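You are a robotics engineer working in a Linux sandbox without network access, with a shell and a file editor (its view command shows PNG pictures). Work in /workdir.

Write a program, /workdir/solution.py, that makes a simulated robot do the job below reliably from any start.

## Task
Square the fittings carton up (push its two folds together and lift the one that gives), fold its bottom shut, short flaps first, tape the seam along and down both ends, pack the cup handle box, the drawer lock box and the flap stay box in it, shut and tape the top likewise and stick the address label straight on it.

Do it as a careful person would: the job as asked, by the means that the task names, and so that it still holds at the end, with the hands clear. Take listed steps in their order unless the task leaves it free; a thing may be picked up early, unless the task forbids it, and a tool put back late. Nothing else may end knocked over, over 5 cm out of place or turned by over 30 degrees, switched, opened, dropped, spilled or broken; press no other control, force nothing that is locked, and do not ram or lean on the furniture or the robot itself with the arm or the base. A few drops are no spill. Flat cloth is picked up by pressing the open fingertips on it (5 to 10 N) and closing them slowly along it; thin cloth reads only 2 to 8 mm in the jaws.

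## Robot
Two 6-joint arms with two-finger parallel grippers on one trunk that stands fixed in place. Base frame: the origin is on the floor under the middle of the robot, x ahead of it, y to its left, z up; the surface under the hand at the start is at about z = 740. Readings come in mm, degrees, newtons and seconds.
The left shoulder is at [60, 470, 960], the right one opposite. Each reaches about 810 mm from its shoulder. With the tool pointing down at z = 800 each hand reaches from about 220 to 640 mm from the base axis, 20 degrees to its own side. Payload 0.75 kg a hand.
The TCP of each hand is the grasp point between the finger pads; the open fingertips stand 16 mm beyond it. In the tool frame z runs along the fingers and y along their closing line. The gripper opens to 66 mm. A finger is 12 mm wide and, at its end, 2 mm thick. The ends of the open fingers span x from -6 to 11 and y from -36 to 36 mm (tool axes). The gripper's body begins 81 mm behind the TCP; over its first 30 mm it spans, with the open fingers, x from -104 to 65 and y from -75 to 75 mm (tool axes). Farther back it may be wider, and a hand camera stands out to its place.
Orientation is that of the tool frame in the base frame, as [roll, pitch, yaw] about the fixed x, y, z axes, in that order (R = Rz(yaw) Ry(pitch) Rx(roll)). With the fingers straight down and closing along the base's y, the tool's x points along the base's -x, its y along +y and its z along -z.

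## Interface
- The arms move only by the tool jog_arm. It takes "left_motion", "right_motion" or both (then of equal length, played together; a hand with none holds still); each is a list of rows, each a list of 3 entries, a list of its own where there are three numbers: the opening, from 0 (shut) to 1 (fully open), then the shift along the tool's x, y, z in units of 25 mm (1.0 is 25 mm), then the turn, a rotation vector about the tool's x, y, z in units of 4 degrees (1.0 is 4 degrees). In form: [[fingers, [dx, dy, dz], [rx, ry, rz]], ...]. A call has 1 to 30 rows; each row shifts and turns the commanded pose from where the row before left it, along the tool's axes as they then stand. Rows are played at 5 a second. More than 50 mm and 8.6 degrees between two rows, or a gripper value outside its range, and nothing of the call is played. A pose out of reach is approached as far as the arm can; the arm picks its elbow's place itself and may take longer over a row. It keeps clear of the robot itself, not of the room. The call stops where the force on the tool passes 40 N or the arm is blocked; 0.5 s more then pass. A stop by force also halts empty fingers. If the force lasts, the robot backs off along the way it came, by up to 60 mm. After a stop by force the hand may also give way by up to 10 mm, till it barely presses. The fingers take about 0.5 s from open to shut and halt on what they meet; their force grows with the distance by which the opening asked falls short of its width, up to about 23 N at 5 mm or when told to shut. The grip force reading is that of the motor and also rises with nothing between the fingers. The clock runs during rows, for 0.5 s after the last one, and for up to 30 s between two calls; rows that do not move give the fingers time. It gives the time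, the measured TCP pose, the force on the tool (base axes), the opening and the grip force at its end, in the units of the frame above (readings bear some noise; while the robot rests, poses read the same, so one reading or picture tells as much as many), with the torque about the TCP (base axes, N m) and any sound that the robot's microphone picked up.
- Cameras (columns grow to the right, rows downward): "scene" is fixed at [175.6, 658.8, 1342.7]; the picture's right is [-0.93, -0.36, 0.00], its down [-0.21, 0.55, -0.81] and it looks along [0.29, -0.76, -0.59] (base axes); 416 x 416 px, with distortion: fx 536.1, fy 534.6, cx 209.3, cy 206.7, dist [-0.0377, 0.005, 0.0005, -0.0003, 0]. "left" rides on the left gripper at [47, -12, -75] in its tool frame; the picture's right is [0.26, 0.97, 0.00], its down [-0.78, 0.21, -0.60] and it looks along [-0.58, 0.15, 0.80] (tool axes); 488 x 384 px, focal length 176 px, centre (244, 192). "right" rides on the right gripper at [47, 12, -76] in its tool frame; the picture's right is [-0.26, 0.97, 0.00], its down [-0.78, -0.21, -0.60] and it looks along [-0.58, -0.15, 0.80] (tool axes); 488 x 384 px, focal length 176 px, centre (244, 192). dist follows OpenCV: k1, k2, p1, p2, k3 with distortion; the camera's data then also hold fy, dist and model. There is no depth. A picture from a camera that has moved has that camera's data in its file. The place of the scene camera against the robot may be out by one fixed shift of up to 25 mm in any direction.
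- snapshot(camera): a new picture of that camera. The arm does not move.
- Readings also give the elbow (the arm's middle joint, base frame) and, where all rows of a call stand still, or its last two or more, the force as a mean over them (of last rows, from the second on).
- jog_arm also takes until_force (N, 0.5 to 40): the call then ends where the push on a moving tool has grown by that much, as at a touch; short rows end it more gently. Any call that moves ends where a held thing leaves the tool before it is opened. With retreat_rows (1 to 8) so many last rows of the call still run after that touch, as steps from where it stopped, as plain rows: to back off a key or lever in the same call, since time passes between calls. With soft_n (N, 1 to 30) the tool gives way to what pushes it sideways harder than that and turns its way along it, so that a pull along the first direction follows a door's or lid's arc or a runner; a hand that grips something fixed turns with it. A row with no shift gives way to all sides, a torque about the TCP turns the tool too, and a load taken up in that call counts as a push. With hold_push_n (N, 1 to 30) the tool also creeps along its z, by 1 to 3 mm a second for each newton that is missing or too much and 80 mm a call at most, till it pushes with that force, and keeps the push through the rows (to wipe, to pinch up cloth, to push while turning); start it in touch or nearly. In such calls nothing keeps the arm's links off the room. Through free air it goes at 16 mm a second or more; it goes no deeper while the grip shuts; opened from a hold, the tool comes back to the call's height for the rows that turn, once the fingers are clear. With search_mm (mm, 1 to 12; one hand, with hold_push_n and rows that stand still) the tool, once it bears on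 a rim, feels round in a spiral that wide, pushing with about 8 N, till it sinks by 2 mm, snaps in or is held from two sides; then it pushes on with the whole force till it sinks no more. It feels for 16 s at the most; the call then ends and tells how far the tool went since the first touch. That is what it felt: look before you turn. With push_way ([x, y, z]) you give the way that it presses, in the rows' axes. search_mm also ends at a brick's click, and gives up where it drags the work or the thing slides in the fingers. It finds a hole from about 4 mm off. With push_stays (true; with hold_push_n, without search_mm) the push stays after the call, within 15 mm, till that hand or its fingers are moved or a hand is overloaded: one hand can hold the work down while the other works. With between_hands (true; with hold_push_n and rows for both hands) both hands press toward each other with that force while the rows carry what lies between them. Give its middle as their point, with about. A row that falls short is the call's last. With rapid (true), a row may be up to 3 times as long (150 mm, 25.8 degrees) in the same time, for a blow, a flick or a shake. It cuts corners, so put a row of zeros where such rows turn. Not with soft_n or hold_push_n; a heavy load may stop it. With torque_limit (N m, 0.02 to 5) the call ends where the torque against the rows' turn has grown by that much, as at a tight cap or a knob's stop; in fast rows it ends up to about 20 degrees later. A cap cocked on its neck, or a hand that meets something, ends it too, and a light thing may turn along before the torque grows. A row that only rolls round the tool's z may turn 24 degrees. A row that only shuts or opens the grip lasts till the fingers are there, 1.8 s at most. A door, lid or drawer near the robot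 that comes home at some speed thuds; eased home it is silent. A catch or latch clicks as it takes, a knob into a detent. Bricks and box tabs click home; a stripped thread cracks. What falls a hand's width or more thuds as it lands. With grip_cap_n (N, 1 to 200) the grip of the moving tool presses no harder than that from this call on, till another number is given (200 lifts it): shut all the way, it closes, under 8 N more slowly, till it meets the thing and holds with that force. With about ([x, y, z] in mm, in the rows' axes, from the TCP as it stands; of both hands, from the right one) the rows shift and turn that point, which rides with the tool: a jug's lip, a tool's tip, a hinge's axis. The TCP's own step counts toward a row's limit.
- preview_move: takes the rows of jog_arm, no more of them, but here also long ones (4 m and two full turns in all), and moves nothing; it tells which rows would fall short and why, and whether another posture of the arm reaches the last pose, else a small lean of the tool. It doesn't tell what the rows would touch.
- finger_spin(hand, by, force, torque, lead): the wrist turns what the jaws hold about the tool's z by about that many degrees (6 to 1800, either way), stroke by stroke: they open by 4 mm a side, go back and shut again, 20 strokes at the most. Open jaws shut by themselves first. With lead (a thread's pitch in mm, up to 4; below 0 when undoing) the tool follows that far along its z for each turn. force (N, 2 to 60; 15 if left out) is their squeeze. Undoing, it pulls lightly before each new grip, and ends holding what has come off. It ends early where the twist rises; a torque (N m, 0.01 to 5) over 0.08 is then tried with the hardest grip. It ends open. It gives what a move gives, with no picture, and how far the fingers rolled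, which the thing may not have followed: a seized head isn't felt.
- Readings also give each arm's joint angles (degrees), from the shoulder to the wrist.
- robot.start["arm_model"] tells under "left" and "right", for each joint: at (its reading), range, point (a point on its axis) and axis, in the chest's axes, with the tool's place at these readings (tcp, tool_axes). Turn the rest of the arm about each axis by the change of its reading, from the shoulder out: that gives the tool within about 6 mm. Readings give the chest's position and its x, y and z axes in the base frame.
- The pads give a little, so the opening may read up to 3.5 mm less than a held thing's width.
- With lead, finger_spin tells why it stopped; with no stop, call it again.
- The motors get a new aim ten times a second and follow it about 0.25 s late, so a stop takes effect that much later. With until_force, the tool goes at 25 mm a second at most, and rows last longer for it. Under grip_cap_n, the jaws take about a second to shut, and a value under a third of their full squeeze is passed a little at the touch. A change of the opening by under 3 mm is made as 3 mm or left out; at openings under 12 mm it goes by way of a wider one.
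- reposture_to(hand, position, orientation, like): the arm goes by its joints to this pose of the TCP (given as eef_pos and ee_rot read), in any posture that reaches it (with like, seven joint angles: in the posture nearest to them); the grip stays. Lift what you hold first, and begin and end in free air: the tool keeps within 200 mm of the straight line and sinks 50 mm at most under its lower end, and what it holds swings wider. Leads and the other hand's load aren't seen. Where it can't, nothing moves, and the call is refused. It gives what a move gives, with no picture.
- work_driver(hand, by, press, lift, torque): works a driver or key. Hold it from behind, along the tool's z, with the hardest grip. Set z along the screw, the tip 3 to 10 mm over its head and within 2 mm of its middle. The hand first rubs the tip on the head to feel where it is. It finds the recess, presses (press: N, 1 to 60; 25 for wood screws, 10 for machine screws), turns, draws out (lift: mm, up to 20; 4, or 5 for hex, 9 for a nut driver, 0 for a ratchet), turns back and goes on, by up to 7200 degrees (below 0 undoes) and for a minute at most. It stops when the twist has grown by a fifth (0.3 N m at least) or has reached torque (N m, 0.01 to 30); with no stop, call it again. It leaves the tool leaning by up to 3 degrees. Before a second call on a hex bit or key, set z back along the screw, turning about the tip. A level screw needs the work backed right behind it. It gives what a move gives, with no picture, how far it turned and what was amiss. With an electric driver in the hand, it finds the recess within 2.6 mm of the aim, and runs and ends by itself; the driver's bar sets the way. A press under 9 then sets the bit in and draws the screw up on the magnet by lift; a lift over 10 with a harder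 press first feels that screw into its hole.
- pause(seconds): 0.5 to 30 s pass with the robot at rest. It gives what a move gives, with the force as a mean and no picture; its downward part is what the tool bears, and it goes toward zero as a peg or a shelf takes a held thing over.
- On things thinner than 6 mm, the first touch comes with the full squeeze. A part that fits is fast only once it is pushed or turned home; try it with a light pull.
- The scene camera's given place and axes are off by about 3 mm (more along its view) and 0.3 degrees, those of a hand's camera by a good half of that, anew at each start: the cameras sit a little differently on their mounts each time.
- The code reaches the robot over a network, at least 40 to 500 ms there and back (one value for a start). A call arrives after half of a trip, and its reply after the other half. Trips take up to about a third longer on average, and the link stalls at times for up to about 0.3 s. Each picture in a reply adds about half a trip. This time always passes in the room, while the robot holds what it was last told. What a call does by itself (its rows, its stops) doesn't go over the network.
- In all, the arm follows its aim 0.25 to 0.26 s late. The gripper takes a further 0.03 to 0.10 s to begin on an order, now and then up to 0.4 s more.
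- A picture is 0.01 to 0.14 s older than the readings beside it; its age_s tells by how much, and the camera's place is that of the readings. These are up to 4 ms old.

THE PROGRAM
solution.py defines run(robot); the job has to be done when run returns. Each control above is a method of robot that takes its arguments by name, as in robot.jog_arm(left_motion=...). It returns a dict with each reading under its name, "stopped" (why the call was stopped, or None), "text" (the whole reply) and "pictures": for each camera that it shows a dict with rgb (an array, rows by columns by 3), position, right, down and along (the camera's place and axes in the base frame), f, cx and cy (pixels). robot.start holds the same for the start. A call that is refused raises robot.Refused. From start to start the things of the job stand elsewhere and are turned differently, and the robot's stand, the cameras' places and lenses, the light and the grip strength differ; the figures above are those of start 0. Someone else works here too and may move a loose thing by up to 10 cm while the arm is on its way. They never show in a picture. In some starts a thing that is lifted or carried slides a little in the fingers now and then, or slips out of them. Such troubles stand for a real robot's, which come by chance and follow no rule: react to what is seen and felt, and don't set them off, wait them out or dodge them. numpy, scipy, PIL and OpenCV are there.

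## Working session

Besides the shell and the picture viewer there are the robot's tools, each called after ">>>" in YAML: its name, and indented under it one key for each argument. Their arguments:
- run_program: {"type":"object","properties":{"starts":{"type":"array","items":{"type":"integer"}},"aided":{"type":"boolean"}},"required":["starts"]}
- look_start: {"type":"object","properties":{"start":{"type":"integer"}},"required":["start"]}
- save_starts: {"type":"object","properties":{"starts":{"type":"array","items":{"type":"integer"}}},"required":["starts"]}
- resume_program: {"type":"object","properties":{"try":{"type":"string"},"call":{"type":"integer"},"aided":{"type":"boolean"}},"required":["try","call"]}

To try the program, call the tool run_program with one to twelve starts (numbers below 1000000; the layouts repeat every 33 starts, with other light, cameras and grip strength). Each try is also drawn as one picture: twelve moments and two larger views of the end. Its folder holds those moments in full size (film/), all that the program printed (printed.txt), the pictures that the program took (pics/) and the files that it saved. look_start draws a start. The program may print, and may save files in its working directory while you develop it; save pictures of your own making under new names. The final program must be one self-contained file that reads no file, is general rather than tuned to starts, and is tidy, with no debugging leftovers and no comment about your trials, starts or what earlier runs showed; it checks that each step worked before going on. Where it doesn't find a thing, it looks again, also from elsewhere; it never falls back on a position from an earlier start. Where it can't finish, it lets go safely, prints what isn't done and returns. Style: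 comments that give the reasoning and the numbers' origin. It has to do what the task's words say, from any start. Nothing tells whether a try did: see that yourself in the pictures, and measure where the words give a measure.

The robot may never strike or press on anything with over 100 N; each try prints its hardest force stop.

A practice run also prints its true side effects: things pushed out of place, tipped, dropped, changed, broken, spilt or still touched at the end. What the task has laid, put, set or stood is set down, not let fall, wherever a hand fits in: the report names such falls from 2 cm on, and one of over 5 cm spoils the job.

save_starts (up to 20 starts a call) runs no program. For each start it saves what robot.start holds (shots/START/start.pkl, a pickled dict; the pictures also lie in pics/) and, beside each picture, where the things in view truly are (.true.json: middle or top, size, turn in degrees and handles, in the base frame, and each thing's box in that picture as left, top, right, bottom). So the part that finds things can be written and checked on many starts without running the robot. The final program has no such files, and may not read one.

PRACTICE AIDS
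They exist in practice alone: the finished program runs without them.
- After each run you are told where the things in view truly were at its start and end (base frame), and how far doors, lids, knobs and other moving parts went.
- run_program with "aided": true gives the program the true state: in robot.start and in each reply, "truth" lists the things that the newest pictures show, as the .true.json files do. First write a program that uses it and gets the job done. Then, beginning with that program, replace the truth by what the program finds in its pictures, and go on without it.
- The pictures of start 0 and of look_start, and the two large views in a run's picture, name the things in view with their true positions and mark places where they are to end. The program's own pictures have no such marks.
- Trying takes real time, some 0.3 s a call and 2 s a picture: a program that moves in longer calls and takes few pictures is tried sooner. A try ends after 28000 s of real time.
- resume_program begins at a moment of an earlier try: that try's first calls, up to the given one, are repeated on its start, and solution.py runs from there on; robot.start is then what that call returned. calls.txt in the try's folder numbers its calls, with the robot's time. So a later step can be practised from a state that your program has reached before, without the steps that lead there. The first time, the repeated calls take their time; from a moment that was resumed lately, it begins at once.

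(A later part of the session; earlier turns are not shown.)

```bash
cd /workdir && cat src/2_sight.py
```

```text
# ---------------------------------------------------------------- pictures

# Hue, its tolerance in degrees, and the saturation at a thing's edge: about half of its own.
TINTS = {"card": (32, 14, 0.17), "tape": (29, 10, 0.45), "red": (3, 12, 0.22),
         "green": (134, 24, 0.17), "blue": (220, 20, 0.17)}


class View:
    """A picture from a hand's camera, with the camera's true place."""

    def __init__(self, picture, arm, body):
        self.rgb, self.arm, self.readings = np.asarray(picture["rgb"]), arm, body.joints(arm)
        U, _, V = np.linalg.svd(np.column_stack([picture["right"], picture["down"], picture["along"]]))
        self.p, self.R = self.given = np.array(picture["position"], float), U @ V
        self.f, self.centre = picture["f"], np.array([picture["cx"], picture["cy"]]) - 0.5
        # The hand's own fingers, wedges that widen from the tips, hide a part of the picture.
        (p, R), half = body.read(arm), body.gap(arm) / 2
        wedge = np.array([(x, half + y, z) for back, front, thick, z in ((-4, 9, 3, 17), (-11, 30, 30, -55), (-10, 20, 60, -80))
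                          for x in (back, front) for y in (0, thick)])
        self.clear = grown(self.outline([p + wedge * (1, side, 1) @ R.T for side in (1, -1)]), 2) == 0
        self.p, self.R = self.seat(arm.offset, arm.mount)
        # Table and walls are nearly white and fill most of the picture: they give the colour cast.
        lit = self.rgb[::3, ::3].reshape(-1, 3).astype(np.float32)
        lit = np.log(lit[(lit.max(1) < 250) & (lit.min(1) > 60)])
        casts = lit - lit.mean(1, keepdims=True)
        if arm.cast is None:   # they are brighter in their weakest colour than anything else
            arm.cast = np.median(casts[lit.min(1) > np.percentile(lit.min(1), 70)], 0)
        for reach in (0.12, 0.06, 0.04):
            near = casts[np.abs(casts - arm.cast).max(1) < reach]
            if len(near) > 1500:
                arm.cast = np.median(near, 0)
        balanced = cv2.GaussianBlur(self.rgb / np.exp(arm.cast) / 255, (0, 0), 0.6).astype(np.float32)
        self.hue, saturation, value = cv2.split(cv2.cvtColor(balanced, cv2.COLOR_RGB2HSV))
        self.light = value / np.percentile(value, 85)
        self.saturation = saturation * self.light / (self.light + 0.08)   # the dark is too noisy to have a colour

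    def seat(self, offset, mount):
        p, R = corrected(self.arm, self.readings, offset, *self.given)
        return p + R @ mount[:3], R @ rotation(mount[3:])

    def rays(self, pixels):
        """Lines of sight in the camera's axes."""
        return np.column_stack([(pixels - self.centre) / self.f, np.ones(len(pixels))])

    def pixels(self, points):
        seen = (points - self.p) @ self.R
        return seen[..., :2] / np.maximum(seen[..., 2:], 4) * self.f + self.centre

    def sample(self, layer, points):
        """A layer's values at a grid of points; nought where the camera doesn't see them."""
        return cv2.remap((layer * self.clear).astype(np.float32), self.pixels(points).astype(np.float32), None, cv2.INTER_LINEAR)

    def outline(self, parts, covers=()):
        """The pixels that show one of these convex parts and none of the covers."""
        canvas = np.zeros(self.rgb.shape[:2], np.uint8)
        for value, bodies in ((1, parts), (0, covers)):
            for corners in bodies:
                cv2.fillConvexPoly(canvas, cv2.convexHull((self.pixels(corners) * 16).astype(np.int32)), value, shift=4)
        return canvas

    def tint(self, name):
        """From -1 to 1: whether a pixel has this colour."""
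        hue, tolerance, edge = TINTS[name]
        fitting = np.clip(2 - 1.5 * np.abs(wrap(self.hue - hue)) / tolerance, 0, 1)
        return np.clip((self.saturation * fitting - edge) / 0.08, -1, 1)

    def evidence(self, *names, filled=False, behind=()):
        """What each pixel says for or against a thing of these colours being there. The bare table
        speaks against it; dark or otherwise coloured things hardly do, for they may stand in front."""
        votes, clear = np.max([self.tint(name) for name in names], 0), self.clear & (grown(self.outline(behind), 3) == 0)
        if filled:   # a box is a coloured frame round white print
            solid = np.zeros(votes.shape, np.uint8)
            for contour in cv2.findContours(grown((votes > 0) & clear, 2), cv2.RETR_EXTERNAL, cv2.CHAIN_APPROX_SIMPLE)[0]:
                cv2.fillConvexPoly(solid, cv2.convexHull(contour), 1)
            votes[grown(1 - solid, 3) == 0] = 1
        bare = (self.light > 0.42) & (self.saturation < 0.3)
        return (np.where((votes < 0) & ~bare, 0.15 * votes, votes) * clear).astype(np.float32)

    def darkness(self):
        votes = np.clip((0.5 - cv2.medianBlur(self.light, 5)) / 0.15, -1, 1)
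        return (np.where(self.saturation < 0.3, votes, -0.15) * self.clear).astype(np.float32)


def level_grid(xs, ys, z):
    return np.stack(np.meshgrid(np.arange(*xs, 5.0), np.arange(*ys, 5.0), [z]), -1)[:, :, 0]


def grown(mask, pixels):
    return cv2.dilate(mask.astype(np.uint8), np.ones((2 * pixels + 1,) * 2, np.uint8))


def landmarks(view, tilt):
    """Lines of sight to the marks in a picture, and their looks. The picture is first redrawn for a
    camera that points down, tipped ahead by `tilt`, so that a surface looks alike from everywhere."""
    side, f = 720, 200
    to_ray = view.R.T @ frame(X * sin(tilt) - Z * cos(tilt), -Y) @ [[1, 0, -side / 2], [0, 1, -side / 2], [0, 0, f]]
    rays = np.dstack([*np.meshgrid(range(side), range(side)), np.ones((side, side))]) @ to_ray.T
    source = (rays[..., :2] / np.maximum(rays[..., 2:], 1) * view.f + view.centre).astype(np.float32)
    grey = cv2.createCLAHE(2.0, (4, 3)).apply(cv2.cvtColor(view.rgb, cv2.COLOR_RGB2GRAY))
    grey = cv2.remap(grey, source, None, cv2.INTER_CUBIC, borderMode=cv2.BORDER_REPLICATE)
    hidden = cv2.remap(view.clear.astype(np.uint8), source, None, cv2.INTER_NEAREST) == 0
    sift = cv2.SIFT_create(2500, contrastThreshold=0.012, enable_precise_upscale=True)
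    upright = {spot.pt: cv2.KeyPoint(*spot.pt, spot.size, 0, 0, spot.octave) for spot in sift.detect(grey, 1 - grown(hidden, 4))}
    spots, looks = sift.compute(grey, list(upright.values()))
    rays = np.array([(*spot.pt, 1) for spot in spots]) @ to_ray.T
    return rays / np.linalg.norm(rays, axis=1, keepdims=True), np.sqrt(looks / looks.sum(1, keepdims=True))


def calibrate(arms, views):
    """Finds each joint's zero and each camera's seat: with the right ones, all lines of sight to the
    same mark meet in a point. Gives the number of marks that both cameras have seen."""
    rays, owner, links = [], [], []
    for tilt in (0, 55):   # square on to the table, and to the leaflet
        found = []
        for number, view in enumerate(views):
            sights, looks = landmarks(view, tilt)
            found.append((len(rays), looks))
            rays += list(sights)
            owner += [number] * len(sights)
        for (first, a), (second, b) in combinations(found, 2):
            unlike = np.sqrt(np.maximum(2 - 2 * a @ b.T, 0))
            best, two = unlike.argmin(1), np.partition(unlike, 1, axis=1)
            sure = np.flatnonzero((two[:, 0] < 0.8 * two[:, 1]) & (unlike.argmin(0)[best] == np.arange(len(a))))
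            links += zip(first + sure, second + best[sure])
    rays, owner, links = np.array(rays), np.array(owner), np.array(links)
    # What to expect: degrees for the six joints, then mm and degrees for the camera's seat.
    spread = np.array([[1, 0.3, 0.3, 2.2, 2, 3], [1.3, 1.3, 1.8, 0.18, 0.18, 0.18]])

    def misses(x, sights, mark):
        """By how many pixels each line of sight misses its mark."""
        errors = dict(zip(arms, x.reshape(2, 2, 6) * spread))
        p, R = (np.array(part)[owner[sights]] for part in zip(*(view.seat(*errors[view.arm]) for view in views)))
        way, gather = np.einsum("nij,nj->ni", R, rays[sights]), csr_matrix((np.ones(len(mark)), (mark, np.arange(len(mark)))))
        across, far = np.eye(3) - way[:, :, None] * way[:, None], np.ones(len(mark))
        for _ in range(2):   # the second time, the nearer cameras count for more
            weighted = across / far[:, None, None] ** 2
            A = (gather @ weighted.reshape(-1, 9)).reshape(-1, 3, 3) + 1e-14 * np.eye(3)
            places = np.linalg.solve(A, (gather @ np.einsum("nij,nj->ni", weighted, p))[..., None])[mark, :, 0]
            far = np.maximum(np.sum((places - p) * way, 1), 30)
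        return np.cross(way, places - p) * (views[0].f / far[:, None]), far

    def settle(x, sights, mark, scales):
        for scale in scales:   # wrong matches count less and less
            miss, far = misses(x, sights, mark)
            J = np.column_stack([(misses(x + step, sights, mark)[0] - miss).ravel() / 0.01 for step in 0.01 * np.eye(24)])
            badness = np.bincount(mark, np.sum(miss ** 2, 1) + 1e4 * ((far < 60) | (far > 1500))) / np.bincount(mark)
            weight = np.repeat((1.5 * scale * (1 + badness[mark] / scale ** 2)) ** -2, 3)
            x = x - np.linalg.solve(J.T @ (J * weight[:, None]) + np.eye(24), J.T @ (weight * miss.ravel()) + x)
        return x, badness < 0.6

    # Pairs first. Joined up over many pictures, the good ones also tell how far off each mark is.
    x, good = settle(np.zeros(24), links.ravel(), np.repeat(np.arange(len(links)), 2), (8, 8, 4, 4, 2, 1, 1, 0.5))
    sights = np.unique(links[good])
    groups = connected_components(csr_matrix((np.ones(good.sum()), links[good].T), (len(rays),) * 2))[1]
    mark = np.unique(groups[sights], return_inverse=True)[1]
    x, good = settle(x, sights, mark, (3, 2, 1, 1, 0.6, 0.6, 0.6))
    for arm, (offset, mount) in zip(arms, x.reshape(2, 2, 6) * spread):
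        arm.offset, arm.mount = offset, mount
    for view in views:
        view.p, view.R = view.seat(view.arm.offset, view.arm.mount)
    sides = np.bincount(mark, [views[number].arm.side for number in owner[sights]])
    return int(np.sum(good & (np.abs(sides) < np.bincount(mark))))


class Match:
    """Lays the outline of a model, shape(numbers) -> (parts, covers), over the evidence in some views."""

    def __init__(self, views, layers, shape, weights=None):
        self.views, self.layers, self.shape, self.weights = views, layers, shape, weights or [1] * len(views)

    def score(self, numbers):
        model = self.shape(numbers)
        return sum(weight * float(np.vdot(layer, view.outline(*model))) for view, layer, weight in zip(self.views, self.layers, self.weights))

    def refine(self, guess, spread, rounds=2):
        """Climbs from the guess. Numbers with no spread stay; those that the views leave open keep near the guess."""
        guess, free = np.array(guess, float), np.diag(spread)[np.nonzero(spread)]
        x = np.zeros(len(free))
        for reach in (1, 0.4, 0.2)[:rounds]:
            x = minimize(lambda x: x @ x - self.score(guess + x @ free), x, method="Nelder-Mead",
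                         options=dict(initial_simplex=x + reach * np.vstack([0 * x, np.eye(len(x))]), xatol=0.03, fatol=3)).x
        return guess + x @ free

    def best(self, guesses, spread, tries=3):
        """Refines the most promising of the guesses and gives the best outcome."""
        rough = [self.refine(guess, spread, 1) for guess in sorted(guesses, key=self.score)[-tries:]]
        return self.refine(max(rough, key=self.score), np.divide(spread, 2))

    def agreement(self, numbers):
        """From 0 to 1: the pixels that agree, against those that disagree within or close round the outline."""
        agree, disagree = 0, 150
        for view, layer in zip(self.views, self.layers):
            inside = view.outline(*self.shape(numbers))
            rim = grown(inside, 6) - inside
            agree += np.sum(layer * inside > 0.5)
            disagree += np.sum(layer * inside < -0.5) + np.sum(layer * rim > 0.5)
        return agree / (agree + disagree)

    def spots(self, height, width, count=3, xs=(150, 800), ys=(-850, 520)):
        """The places on the table where most of the views show the thing's colour."""
        grid = level_grid(xs, ys, TABLE + height)
        votes = sum(view.sample(np.maximum(layer, -0.5), grid) for view, layer in zip(self.views, self.layers))
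        votes, found = cv2.GaussianBlur(np.maximum(votes, 0), (0, 0), width / 20), []
        for _ in range(count):
            found.append(grid.reshape(-1, 3)[votes.argmax(), :2])
            votes[np.linalg.norm(grid[..., :2] - found[-1], axis=-1) < width] = -1
        return found
```

```bash
cd /workdir && cat src/3_things.py
```

```text
# ---------------------------------------------------------------- the things and their shapes

CORNERS = np.array(list(product((-0.5, 0.5), repeat=3)))
RING = np.array([(cos(a), sin(a), z) for a in range(0, 360, 15) for z in (-0.5, 0.5)])
BOXES = {"red": (90, 45, 35), "blue": (85, 52, 40), "green": (100, 55, 42)}   # in the order of packing
BOX_NAMES = {"blue": "drawer lock box", "red": "flap stay box", "green": "cup handle box"}


def placed(parts, p, R):
    return [p + corners @ R.T for corners in parts]


class Block(NamedTuple):
    """A cuboid that stands on the table, its length along the yaw."""
    x: float
    y: float
    yaw: float
    length: float
    width: float
    height: float

    def at(self, along=0.0, across=0.0, z=TABLE):
        return point(self, z) + heading(self.yaw) * along + heading(self.yaw + 90) * across

    def corners(self):
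        return self.at(z=TABLE + self.height / 2) + CORNERS * self[3:] @ turn(Z, self.yaw).T

    def rim(self):
        """Points round its foot."""
        return np.array([self.at(a * self.length, b * self.width) for side in (-0.5, 0.5)
                         for share in np.linspace(-0.5, 0.5, 9) for a, b in ((side, share), (share, side))])

    def distance(self, points):
        beyond = np.abs((points - self.at(z=TABLE + self.height / 2)) @ turn(Z, self.yaw)) - np.divide(self[3:], 2)
        return float(np.linalg.norm(np.maximum(beyond, 0), axis=-1).min())


# Points on the outside of a hand, from the fingertips: a finger's wedge, with the jaws shut, and the rest.
FINGER = np.array([(x * (8 + 0.35 * back), 3 + 0.4 * back, -back) for back in range(0, 73, 8) for x in (-1, 0, 1)])
HAND = np.array([*product((0, 43), range(-75, 76, 25), [-97]),                 # the fingers' rail
                 *product([65], (-25, 25), [-97]),                             # the camera
                 *product([-104], (-22, 22), (-116, -156)),                    # the housing opposite it
                 *product((-30, 30), (-30, 30), (-140, -180, -220, -245))])    # the wrist


def hand(aims):
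    return np.concatenate([aim.p + points @ aim.R.T for aim in aims
                           for finger in [FINGER + Y * aim.gap / 2] for points in (finger, finger * (1, -1, 1), HAND)])


# The carton's walls are 220 and 150 long and 101 high; the flaps are 76 deep and the board 3 thick.
LONG, SHORT, FLAP = 220.0, 150.0, 76.0
HINGE_LONG, HINGE_SHORT = 50.5, 47.0   # from the walls' middle
STRAIGHT, SHUT = (0, 0, 0), (90, 90, 90)


def carton_parts(shear, upper, lower):
    """Walls and flaps round the z axis, the long walls along x. Shear is the angle at the first fold:
    0 flat, 90 square. upper and lower tell how far the short flaps and each long one are folded."""
    slant = SHORT * heading(180 - shear)
    folds = np.array([X * LONG, X * LONG + slant, slant, 0 * X]) - (X * LONG + slant) / 2
    parts = [folds]   # what is seen through the tube takes on its colour, so it counts as closed
    for k in range(4):
        a, b = folds[k], folds[(k + 1) % 4]
        along = unit(b - a)
        out, hinge = np.array([along[1], -along[0], 0]), HINGE_LONG if k % 2 else HINGE_SHORT
        middle, length = (a + b) / 2 + 1.5 * out, size(b - a)
        parts.append(middle + CORNERS @ [along * (length + 3), out * 3, Z * 2 * hinge])
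        for up, angles in ((Z, upper), (-Z, lower)):
            angle = angles[(0, 1, 0, 2)[k]]
            way, face = up * cos(angle) - out * sin(angle), out * cos(angle) + up * sin(angle)
            parts.append(middle + up * hinge + way * FLAP / 2 + CORNERS @ [along * (length - 4), face * 3, way * FLAP])
    return parts


class Carton(NamedTuple):
    """The carton, with its long walls along the yaw. It stands with one end up, or it lies on a long
    wall: then `upper` is the end that points away from the robot when the yaw is 90."""
    x: float
    y: float
    yaw: float
    shear: float = 90.0
    short: float = 0.0        # how far the upper flaps are folded
    long_left: float = 0.0
    long_right: float = 0.0
    lying: float = 0.0
    lower_shut: float = 0.0

    @property
    def u(self):
        return heading(self.yaw)

    @property
    def n(self):
        return heading(self.yaw - 90)

    @property
    def middle(self):
        """The middle of the walls."""
        if self.lying:
            return point(self, TABLE + 3.5 + SHORT / 2 * sin(self.shear))
        return point(self, TABLE + (52.5 if self.lower_shut else 126.0))

    @property
    def top(self):
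        """The middle of the upper end, once that is shut."""
        return self.middle + Z * (HINGE_LONG + 3.5)

    def block(self):
        """What it takes up of the room, flaps and all."""
        corners = (np.concatenate(self.parts()) - point(self, TABLE)) @ turn(Z, self.yaw)
        return Block(*self[:3], *2 * np.abs(corners[:, :2]).max(0), corners[:, 2].max())

    def parts(self):
        R = np.column_stack([self.u, Z, self.n]) if self.lying else turn(Z, self.yaw)
        return placed(carton_parts(self.shear, self[4:7], SHUT if self.lower_shut else STRAIGHT), self.middle, R)

    def put(self, xy, yaw):
        return self._replace(x=xy[0], y=xy[1], yaw=yaw)

    def towards(self, goal, share):
        x, y, yaw = np.add(self[:3], np.subtract(goal[:3], self[:3]) * share)
        return self.put((x, y), yaw)


# The tape gun in its own axes: from the handle's middle, x to the head, y to the side of the roll.
GUN = [CORNERS * (124, 20, 30) + (5, 0, 0), RING * (52, 52, 48) + (133, 26.5, 0)]
ROLLER = np.array([236.0, -32.5, 0])
LOOSE_END = np.array([(x, y, z) for x, y in ((170, 55), (244, -24), (236, -44)) for z in (-24, 24)])   # from the roll to the roller
SIDE_PLATE = np.array([(56, -17, -28), (56, 40, -28), (160, 42, -28), (240, -26, -28)])
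# It lies flat with the roll on its left, but a fall may leave it on any other face of its hull. For each: the turn
# about the handle, the height of the handle's middle, its rise towards the head, and where the hand has room on it.
FLAT, ROLL_UP, FACE_DOWN, HEAD_UP, HANDLE_UP = range(5)
LIES = {FLAT: (0, 29, 0, 35), ROLL_UP: (90, 17, 7, 15), FACE_DOWN: (180, 21, 4, 35), HEAD_UP: (270, 32, 21, 10), HANDLE_UP: (270, 172, -50, 10)}


class Gun(NamedTuple):
    """The tape gun on the table."""
    x: float
    y: float
    yaw: float
    lie: int = FLAT

    def pose(self):
        turned, height, rise, _ = LIES[self.lie]
        return point(self, TABLE + height), turn(Z, self.yaw) @ turn(Y, -rise) @ turn(X, turned)

    def shape(self):
        """The red and brown parts that show, and the steel that hides some of them."""
        parts, covers = {FLAT: (GUN, []), FACE_DOWN: (GUN, [SIDE_PLATE])}.get(self.lie, (GUN + [LOOSE_END], []))
        return placed(parts, *self.pose()), placed(covers, *self.pose())

    def blocks(self):
        p, R = self.pose()
        return [Block(*(p + R @ middle)[:2], self.yaw, *sides) for middle, sides in (((3, 0, 0), (130, 20, 45)), ((160, 18, 0), (180, 130, 58)))]


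def feeder_shape(numbers):
    """The dark feeder, 118 by 120 and 73 high, hidden in part by the label that sticks out at its front."""
    feeder = Block(*numbers, 116, 118, 73)
    return [feeder.corners()], [feeder.at(-26, 0, 815.5) + CORNERS * (114, 76, 0) @ turn(Z, feeder.yaw).T]


# ---------------------------------------------------------------- finding them

def find_table(views):
    """The table's near edge (x) and left edge (y): beyond them it is dark or coloured.
    What lies in the robot's shadow or out of sight isn't counted on."""
    grid, votes = level_grid((130, 560), (-450, 600), TABLE), -0.1
    for view in views:
        pale = np.where(view.saturation > 0.22, -1, np.clip((view.light - 0.52) / 0.1, -1, 1))
        votes += view.sample(np.where(view.evidence("card", *BOXES) > 0, 0.1, pale), grid)
    votes = np.clip(votes, -1, 1)
    near = np.cumsum(votes[:140].sum(0)).argmin()
    left = np.cumsum(votes[:, near:].sum(1)).argmax()
    return grid[left, near, :2]


def find_feeder(views, xs, ys):
    match = Match(views, [view.darkness() for view in views], feeder_shape)
    numbers = max((match.best([(*xy, yaw) for yaw in range(-45, 46, 15)], (10, 10, 8), 2)
                   for xy in match.spots(45, 110, 4, xs, ys)), key=match.agreement)
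    demand(match.agreement(numbers) > 0.5, "the label feeder isn't to be seen")
    return Block(*numbers, 118, 120, 75)


def find_box(views, colour, behind, near=None, floor=TABLE):
    """A box on any of its faces, hidden in part by the things that it may be behind; close to `near`, if that is given."""
    length, width, height = BOXES[colour]
    match = Match(views, [view.evidence(colour, filled=True, behind=behind) for view in views],
                  lambda box: ([Block(*box).corners() + Z * (floor - TABLE)],))
    if near:
        found = [match.refine(near, (6, 6, 6, 0, 0, 0))]
    else:
        faces = ((length, width, height), (length, height, width), (width, height, length))
        found = [match.best([(*xy, yaw, *face) for yaw in range(0, 180, 30)], (8, 8, 15, 0, 0, 0), 2)
                 for xy in match.spots(floor - TABLE + 20, 60) for face in faces]
    # Seen aslant, a box on its side has nearly the outline of a flat one, which is by far the likelier.
    box = max(found, key=lambda box: match.score(box) * (1.06 if box[5] == height else 1))
    demand(match.agreement(box) > 0.5, f"the {BOX_NAMES[colour]} isn't to be seen")
    return Block(*box)


def find_gun(views, carton, near=None):
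    """To some cameras card is as deep in colour as tape, so the carton's part of each picture is left out."""
    match = Match(views, [view.evidence("red", "tape", behind=carton.parts()) for view in views], lambda gun: Gun(*gun).shape())
    gun = match.refine(near, (6, 6, 3, 0)) if near else None
    if not near or match.agreement(gun) < 0.88:   # the handle or the roll shows most: the rest is swung round it
        found = [match.best([(*(xy - Gun(0, 0, yaw, lie).shape()[0][part].mean(0)[:2]), yaw, lie) for part in (0, 1)
                             for xy in match.spots(Gun(0, 0, 0, lie).shape()[0][part][:, 2].mean() - TABLE, 70) for yaw in range(0, 360, 8)],
                            (12, 12, 5, 0), 4) for lie in LIES]
        gun = max(found, key=match.score)
    demand(match.agreement(gun) > 0.8, "the tape gun isn't to be seen")
    return Gun(gun[0], gun[1], wrap(gun[2]), gun[3])


def find_grasp(views, tips, axes, grasp, behind):
    """Where the fingertips are on the gun that they hold: it may have slid between them, and turned. The hand's
    own camera sees it large but end on; the other hand's sees it from the side, which counts for far more."""
    def slipped(numbers):
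        return grasp[0] + (numbers[0], 0, numbers[1]), turn(Y, numbers[2]) @ grasp[1]

    def shape(numbers):
        p, R = slipped(numbers)
        return (placed(GUN, tips - axes @ R.T @ p, axes @ R.T),)

    match = Match(views, [view.evidence("red", "tape", behind=hiding) for view, hiding in zip(views, ((), behind))], shape, (0.05, 1))
    numbers = match.best([(along, 0, by) for along in range(-90, 11, 10) for by in (-15, 0, 15)], (5, 4, 4))
    demand(match.agreement(numbers) > 0.8, "the tape gun isn't to be seen in the jaws")
    return slipped(numbers)


def find_carton(views, *expected, behind=()):
    """The carton in one of the expected states, near its expected place or else anywhere."""
    match = Match(views, [view.evidence("card", behind=behind) for view in views], lambda carton: (Carton(*carton).parts(),))

    def spread(carton):   # only long flaps that have been creased and aren't taped can stand at any angle
        loose = 8 * (10 < carton.long_left < 80)
        return 8, 8, 4, 0 if carton.lower_shut or carton.long_left > 80 else 4, 0, loose, loose, 0, 0

    # From its ends, a lying tube that leans one way looks much like one that leans the other.
    expected += tuple(carton._replace(shear=60) for carton in expected if carton.lying and carton.shear > 70 and not carton.lower_shut)
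    found = [match.refine(carton, spread(carton)) for carton in expected]
    if max(map(match.agreement, found)) < 0.9:
        found += [match.best([carton.put(xy, carton.yaw + by) for xy in match.spots(40, 200, 2) for by in range(-90, 90, 20)],
                             np.multiply(spread(carton), 2)) for carton in expected]
    carton = Carton(*max(found, key=match.score))
    # Loose flaps don't stay as low as 65 degrees, and one that seems to stand edge on to both cameras isn't there.
    shut = carton._replace(long_left=90, long_right=90)
    if max(carton.long_left, carton.long_right) > 65 and match.score(shut) > match.score(carton) - 500:
        carton = Carton(*match.refine(shut, spread(shut)))
    demand(match.agreement(carton) > 0.8, "the carton isn't to be seen as it should be")
    return carton


def find_flat_carton(views):
    """The flat carton, its yaw towards the fold that has the short wall on top. The outline is the same
    either way round; the slots between the flaps, 150 from that fold, tell which."""
    carton = find_carton(views, Carton(400, -250, 90, shear=3, lying=1))

    def slots(side):
        grid = np.array([[point(carton, 751) + carton.u * side * along + carton.n * across for along in range(25, 46)]
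                         for across in (*range(-120, -60, 4), *range(60, 120, 4))])
        lights = [view.sample(view.light, grid) for view in views]
        return np.mean([1 - row.min() / np.median(row) for light in lights for row in light if row.min() > 0])

    return carton if slots(1) > slots(-1) else carton._replace(yaw=carton.yaw + 180)


def tape_seen(views, carton):
    """The taped shares of the seam and of the upper 30 mm of both end walls. Tape is redder than
    the card beside it, by 6 to 20 percent, or else it shines."""
    def share(line, views):
        grid = line + np.array([-8, 8, -45, 45])[:, None, None] * carton.n
        looks = [(view.sample((rgb[..., 0] + 4) / (rgb[..., 1] + 4), grid), view.sample(view.light, grid))
                 for view in views for rgb in [cv2.blur(view.rgb.astype(np.float32), (3, 3))]]
        return np.any([(red[:2] > 1.04 * red[2:].max(0)) & (red[2:].max(0) > 0.9) | (light[:2] > 1.15 * light[2:].max(0)) & (red[2:].min(0) > 0.9)
                       for red, light in looks], 0).all(0).mean()

    legs = [share(carton.top + 113 * side * carton.u - np.outer(range(10, 31, 2), Z),
                  [view for view in views if (view.p - carton.top) @ carton.u * side > 113]) for side in (-1, 1)]
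    return share(carton.top + np.outer(range(-100, 101, 4), carton.u), views), *legs


def label_on_feeder(view, feeder):
    """Whether the feeder's top is white in the middle and dark at the sides."""
    middle, sides = (view.sample(view.light, np.array([[feeder.at(along, across, 814) for across in rows] for along in range(-50, 20, 5)]))
                     for rows in (range(-25, 26, 5), (-50, 50)))
    return np.mean(middle > 0.6) > 0.5 and np.mean(sides < 0.5) > 0.6


def label_skew(views, carton):
    """The angle between the carton and the label, 114 by 76: the patch on its top that isn't card."""
    def patch(along, across, skew, sides=(114, 76, 0)):
        return [carton.top + along * carton.u + across * carton.n + CORNERS * sides @ turn(Z, carton.yaw + skew).T]

    match = Match(views, [-view.evidence("card") * view.outline(patch(0, 0, 0, (LONG, SHORT, 0))) for view in views],
                  lambda numbers: (patch(*numbers),))
    numbers = match.best([(0, across, skew) for across in (0, 35) for skew in (-20, 0, 20)], (8, 8, 5))
    demand(match.agreement(numbers) > 0.7, "the label isn't on the carton")
    return numbers[2]


def still_there(views, carton, behind=(), leeway=12):
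    match = Match(views, [view.evidence("card", behind=behind) for view in views], lambda carton: (Carton(*carton).parts(),))
    seen = match.refine(carton, (6, 6, 3, 0, 0, 0, 0, 0, 0), 1)
    return match.agreement(seen) > 0.85 and size((seen - carton)[:3] * (1, 1, 2)) < leeway
```

```bash
cd /workdir && cat src/4_job.py
```

```text
# ---------------------------------------------------------------- the job

# Survey poses: the tips' place, the way and angle of the lean, and a roll about the fingers. Between
# them every joint turns widely, and both cameras see the leaflet, the boxes and the carton.
SURVEY = {"left": [((300, 230, 980), 0, -12, 0), ((400, 330, 970), -75, 40, 0), ((450, 150, 940), -100, 25, -30),
                   ((350, 30, 950), -10, 35, 0), ((300, 120, 1000), 30, 20, 20), ((430, 200, 1010), -30, -5, 0)],
          "right": [((300, -300, 980), 0, -12, 0), ((420, -470, 970), 60, 35, 0), ((470, -300, 950), 100, 25, 30),
                    ((340, -240, 950), 15, 35, 0), ((300, -400, 1000), -25, 15, -20), ((430, -480, 1010), 20, -5, 0)]}
REST = {"left": (310, 330, 1000.0), "right": (310, -450, 1000.0)}
DEPTH, OFF_MIDDLE = 25.0, 12.0   # the fingertips on a box: below its top, and from its middle when it is packed
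PLATE = Block(60, 0, 0, 240, 1300, 150)   # the arms' base plate, with the 20 mm that the robot keeps from it


def gaze(target, way, tilt, far):
    """The fingers point at the target: the camera sees best along them."""
    R = lean(heading(way), tilt)
    return Aim(target - R @ (20, 0, far), R, JAWS)


def reachable(arm, aims, room=5):
    aims = [aims] if isinstance(aims, Aim) else aims
    return any(arm.follow(q, aims[1:]) > room for q in arm.solve(*aims[0][:2]))


class Hands:
    """Ways of moving and looking that all the steps share."""

    plate = PLATE

    def __init__(self, robot):
        self.body = Body(robot)
        self.left, self.right = self.arms = self.body.arms
        self.move, self.rise = self.body.move, self.body.rise

    def both(self, pose, *stations):
        """The plan that takes each arm through pose(arm, *station) for each station."""
        return {arm: [pose(arm, *station) for station in stations] for arm in self.arms}

    def approach(self, plan, **options):
        """Through free air to the plan's first aims, and on through the rest, ready for exact work."""
        self.body.enter(plan)
        if any(len(aims) > 1 for aims in plan.values()):
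            self.move(plan, **options)
        self.body.trim(*plan)

    def settle(self, arm):
        """In free air: friction leaves a hand up to 5 mm off its aim, which is asked for again till it is there."""
        for _ in range(3):
            if size(self.body.lag(arm)) > 1.5:
                self.body.trim(arm)
                self.move({arm: arm.aim})

    def bear(self, plan, force):
        """From 9 mm above its aim each hand sinks till it presses with this force; gives how far above the aim
        that is. Fingertips that can't slide are stiff, 4 N for each mm, so no picture is exact enough for it."""
        free, heights = {arm: self.body.force(arm)[2] for arm in plan}, dict.fromkeys(plan, 9.0)
        for _ in range(14):
            self.move({arm: aim.moved(Z * heights[arm]) for arm, aim in plan.items()}, 8)
            missing = {arm: force - self.body.force(arm)[2] + free[arm] for arm in plan}
            if max(missing.values()) < 0:
                return heights
            for arm in plan:
                heights[arm] -= np.clip(missing[arm] / 3, 1.5, 4) * (missing[arm] >= 0)
        raise Hitch("there is nothing under the fingertips")

    def look(self, plan):
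        self.body.enter(plan)
        return self.pictures(*plan)

    def vantage(self, arm, target, way, tilt, far=210):
        """The pose for a look at the target that comes nearest to this way and tilt."""
        for back, (swing, by) in product((0, 80, 160), sorted(product(range(-60, 61, 15), range(-20, 51, 10)), key=size)):
            aim = gaze(target, way + swing, tilt + by, far + back)
            if reachable(arm, aim, 10):
                return aim
        raise Hitch(f"the {arm.name} hand can't get a look at {target.round()}")

    def pictures(self, *arms):
        return [self.body.picture(arm) for arm in arms]

    def grip(self, arm, gap=0):
        self.move({arm: arm.aim.opened(gap)}, rest=3)

    def rest(self, *arms):
        """Up, and out of the way of the other arm."""
        for arm in arms:
            self.rise(arm)
        self.body.enter({arm: Aim(np.array(REST[arm.name]), lean(X, 0), JAWS) for arm in arms})

    def withdraw(self):
        """After a hitch: lets go, and backs out along the fingers."""
        self.body.take_stock()
        for arm in self.arms:
            arm.load = 0.0, np.zeros(3)
            for way_out in (lambda: self.grip(arm, min(JAWS, self.body.gap(arm) + 25)),
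                            lambda: self.move({arm: arm.aim.moved(Z * 15 - arm.aim.R[:, 2] * 50)}, mm=12),
                            lambda: self.rest(arm)):
                with suppress(Hitch):
                    way_out()

    def attempt(self, step, *arguments, tries=4):
        """Every step begins by looking, so after a hitch it can simply be begun again. The robot keeps off its
        plate by its readings, which are out by a centimetre: where it objects, the plate is given more room."""
        for tries_left in range(tries - 1, -1, -1):
            try:
                return step(*arguments)
            except Hitch as hitch:
                print(f"{step.__name__.replace('_', ' ')}: {hitch}")
                self.plate = self.plate._replace(x=self.plate.x + 8) if "robot's body" in str(hitch) else PLATE
                self.withdraw()
                if not tries_left:
                    raise


class Bench(Hands):
    """What is known of the things on the table, and the handling of the small boxes."""

    kerb = 165   # boxes to the left of this leave the hands all the room that they can use; it gives way on a narrow table

    def survey(self):
        views = self.pictures(*self.arms)
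        for poses in zip(SURVEY["left"], SURVEY["right"]):
            views += self.look({arm: Aim(np.array(p, float), lean(heading(way), tilt) @ turn(Z, roll))
                                for arm, (p, way, tilt, roll) in zip(self.arms, poses)})
        demand(calibrate(self.arms, views) > 40, "too little is to be seen to check the arms by")
        for arm in self.arms:
            self.body.reckon(arm)
        self.near_edge, self.left_edge = find_table(views)
        self.feeder = find_feeder(views[::2], (self.near_edge + 120, 780), (-100, self.left_edge - 40))
        self.screen = np.concatenate(feeder_shape(self.feeder[:3]))
        self.boxes = {colour: find_box(views[2::2], colour, self.screen) for colour in BOXES}
        self.carton = find_flat_carton(views[1::2])
        self.gun = find_gun(views[1::2], self.carton)

    def sweep(self, arm):
        """Views of this arm's side of the table, for a thing that isn't where it was."""
        self.rest(*self.arms)
        return [view for p, way, tilt, roll in SURVEY[arm.name]
                for view in self.look({arm: Aim(np.array(p, float) + Z * 60, lean(heading(way), tilt) @ turn(Z, roll))})]

    def obstacles(self, *but):
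        label = Block(*self.feeder.at(-70)[:2], self.feeder.yaw, 28, 76, 76)
        return [self.feeder, label, *self.gun.blocks()] + [box for colour, box in self.boxes.items() if colour not in but]

    def clear(self, aims, *but):
        points = hand(aims)
        return all(thing.distance(points) > 4 for thing in [self.plate, *self.obstacles(*but)])

    def drag(self, routes, force=7):
        """Presses the shut fingertips on a thing's top and draws it along the routes."""
        self.approach({arm: [aims[0].moved(Z * 90), aims[0].moved(Z * 25)] for arm, aims in routes.items()})
        heights = self.bear({arm: aims[0] for arm, aims in routes.items()}, 4)
        self.move({arm: [aim._replace(push=force * (0.4 * unit(aims[-1].p - aims[0].p + 1e-3) - Z)).moved(Z * heights[arm]) for aim in aims]
                   for arm, aims in routes.items()}, 14, 5)
        self.move({arm: [Aim(arm.aim.p + Z * up, arm.aim.R) for up in (8, 90)] for arm in routes}, 20)

    def pressing(self, arm, places, top, but=None, tilts=(15, 0, -20, 30, 45, 55)):
        """Aims for dragging through these places, leaning no more than need be; None if there are none."""
        for tilt, swing in product(tilts, (0, 25, -25, 50, -50)):
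            aims = [Aim(point(xy, top), lean(heading(bearing(point(xy, 0) - arm.shoulder) + swing), tilt), 0) for xy in places]
            if reachable(arm, [aims[0].moved(Z * 90), *aims, aims[-1].moved(Z * 90)]) and self.clear(aims, but):
                return aims
        return None

    # ---- boxes

    def grip_on(self, box, way, offset, tilt=0, slack=20):
        """Jaws across the box, `offset` from its middle along `way`."""
        way = heading(box.yaw + way)
        return Aim(point(box.at() + way * offset, TABLE + box.height - DEPTH), lean(way, tilt), min(JAWS, box.width + slack))

    def can_grip(self, aim, *gone):
        return self.clear([aim], *gone) and reachable(self.left, [aim.moved(Z * 120), aim])

    def grips(self, colour, box):
        return ((way, offset, tilt, slack) for slack, tilt, offset, way in product((20, 9), (0, 20, 35), (0, 20, -20), (0, 180))
                if self.can_grip(self.grip_on(box, way, offset, tilt, slack), colour))

    def packing_grips(self, colour, box, margin=0):
        """The ways in which it can be gripped for packing, when the carton stands by and the boxes before it are gone."""
        gone = list(BOXES)[:list(BOXES).index(colour) + 1]
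        carton = self.carton if self.carton.lower_shut else Carton(max(305, self.near_edge + 90), 10, 90, lower_shut=1)
        return [way for way in (0, 180) if self.can_grip(aim := self.grip_on(box, way, OFF_MIDDLE, 0, 20 + 2 * margin), *gone)
                and carton.block().distance(hand([aim])) > 4 + margin]

    def locate(self, colour):
        """Looks at a box from above its last place, and for it if it isn't there."""
        box = self.boxes[colour]
        views = self.look({self.left: self.vantage(self.left, box.at(), bearing(box.at() - self.left.shoulder), 10, 190)})
        try:
            self.boxes[colour] = find_box(views, colour, self.screen)
        except Hitch:
            self.boxes[colour] = find_box(self.sweep(self.left), colour, self.screen)

    def take(self, colour, *grip):
        """Grips a box, after a last look from just above it."""
        arm, box = self.left, self.boxes[colour]
        self.rise(arm, 880)
        self.approach({arm: [self.grip_on(box, *grip).moved(Z * up) for up in (120, 70)]})
        seen = self.boxes[colour] = find_box(self.pictures(arm), colour, self.screen, box)
        demand(size(np.subtract(seen, box)[:3]) < 15, f"the {BOX_NAMES[colour]} has been moved")
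        aim = self.grip_on(seen, *grip)
        self.approach({arm: aim.moved(Z * 32)}, mm=15)
        self.move({arm: aim}, mm=10)
        self.grip(arm)
        demand(abs(self.body.gap(arm) - box.width + 2) < 5, f"the {BOX_NAMES[colour]} isn't in the jaws")

    def parking(self, colour):
        """Places on the left of the table, clear of the hands' work on the carton. The nearest come first,
        but a row that is filled from the near edge on leaves the most room for the others."""
        box = self.boxes[colour]
        spots = [box._replace(x=x, y=y, yaw=yaw) for x in np.arange(260, 640, 15) for y in np.arange(155, 420, 15) for yaw in (0, 45, 90, 135)]
        spots.sort(key=lambda spot: size(np.subtract(spot, box)[:2]) + spot.x + abs(spot.yaw - 90) / 2)
        for self.kerb in range(self.kerb, 119, -15):
            if found := list(islice((spot for spot in spots if self.parked(colour, spot, 6)), 12)):
                return found
        return []

    def parked(self, colour, box, margin=0):
        """It lies beyond the kerb, can be gripped when its turn comes, and leaves room to grip those before it."""
        rim, before = box.rim(), [self.boxes[other] for other in list(self.boxes)[:list(self.boxes).index(colour)]]
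        return (rim[:, 1].min() > self.kerb + margin and box.y < self.left_edge - 25 - margin and box.x > self.near_edge + 25 + margin
                and all(thing.distance(rim) > 15 + 2 * margin for thing in self.obstacles(colour))
                and self.packing_grips(colour, box, margin)
                and all(box.distance(hand([self.grip_on(other, way, OFF_MIDDLE)])) > 4 + margin
                        for other in before if other.y > self.kerb for way in (0, 180)))

    def park(self, colour):
        """Sets a box aside. One that the fingers can't get round is first drawn out by its top."""
        self.locate(colour)
        for _ in range(5):
            box = self.boxes[colour]
            if self.parked(colour, box):
                return
            grips = list(self.grips(colour, box))
            for spot, grip, by in ((spot, grip, by) for spot in self.parking(colour) for grip in grips for by in (0, 180)):
                spot = spot._replace(yaw=spot.yaw + by)
                start, end = self.grip_on(box, *grip), self.grip_on(spot, *grip)
                passed = [thing.height for thing in self.obstacles(colour)
                          if thing.distance(np.linspace(box.at(), spot.at(), 12)) < 70]
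                route = [aim.moved(Z * up).opened(0) for aim, up in zip((start, start, end, end), (0, *[max(passed, default=12) + 15] * 2, 12))]
                passing = [Aim(*between(*route[1:3], share), box.width) for share in np.linspace(0, 1, 7)]
                if self.can_grip(end, colour) and self.clear(passing, colour) and reachable(self.left, [start.moved(Z * 120), *route]):
                    self.take(colour, *grip)
                    self.boxes[colour] = box._replace(x=(box.x + spot.x) / 2, y=(box.y + spot.y) / 2)
                    self.move({self.left: route[1:]}, mm=25, holding=box.width)
                    self.move({self.left: end.opened(0)}, mm=5, rest=0)
                    self.grip(self.left, end.gap)
                    self.move({self.left: end.moved(Z * 90)}, mm=20)
                    self.boxes[colour] = spot
                    self.boxes[colour] = find_box(self.pictures(self.left), colour, self.screen, spot)
                    break
            else:
                self.draw_out(colour)
        demand(self.parked(colour, self.boxes[colour]), f"the {BOX_NAMES[colour]} is still in the way")

    def draw_out(self, colour):
        """Either hand draws it to the nearest place where the left one can grip it, if need be pushing the carton."""
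        box = self.boxes[colour]
        for avoided, far, way, arm in product(([self.carton.block()], []), (40, 80, 120, 160), range(0, 360, 20), self.arms):
            places = np.linspace(box.at(), box.at() + far * heading(way), 5)
            goal, swept = box._replace(x=places[-1, 0], y=places[-1, 1]), np.concatenate([box.rim() + place - box.at() for place in places[1:]])
            if (goal.x > self.near_edge + 20 and goal.y < self.left_edge - 30
                    and all(thing.distance(swept) > 3 for thing in self.obstacles(colour) + avoided)
                    and len(list(islice(self.grips(colour, goal), 4))) == 4
                    and (aims := self.pressing(arm, places - 8 * heading(way), TABLE + box.height, colour))):
                self.rest(*self.arms)
                self.drag({arm: aims}, 8)
                self.boxes[colour] = goal
                self.rest(self.right)
                return self.locate(colour)
        raise Hitch(f"the {BOX_NAMES[colour]} can't be got at")

    def clear_the_way(self):
        for colour in sorted(self.boxes, key=lambda colour: size(self.boxes[colour].at() - (250, 300, TABLE))):
            if not self.parked(colour, self.boxes[colour]):
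                self.attempt(self.park, colour)
```

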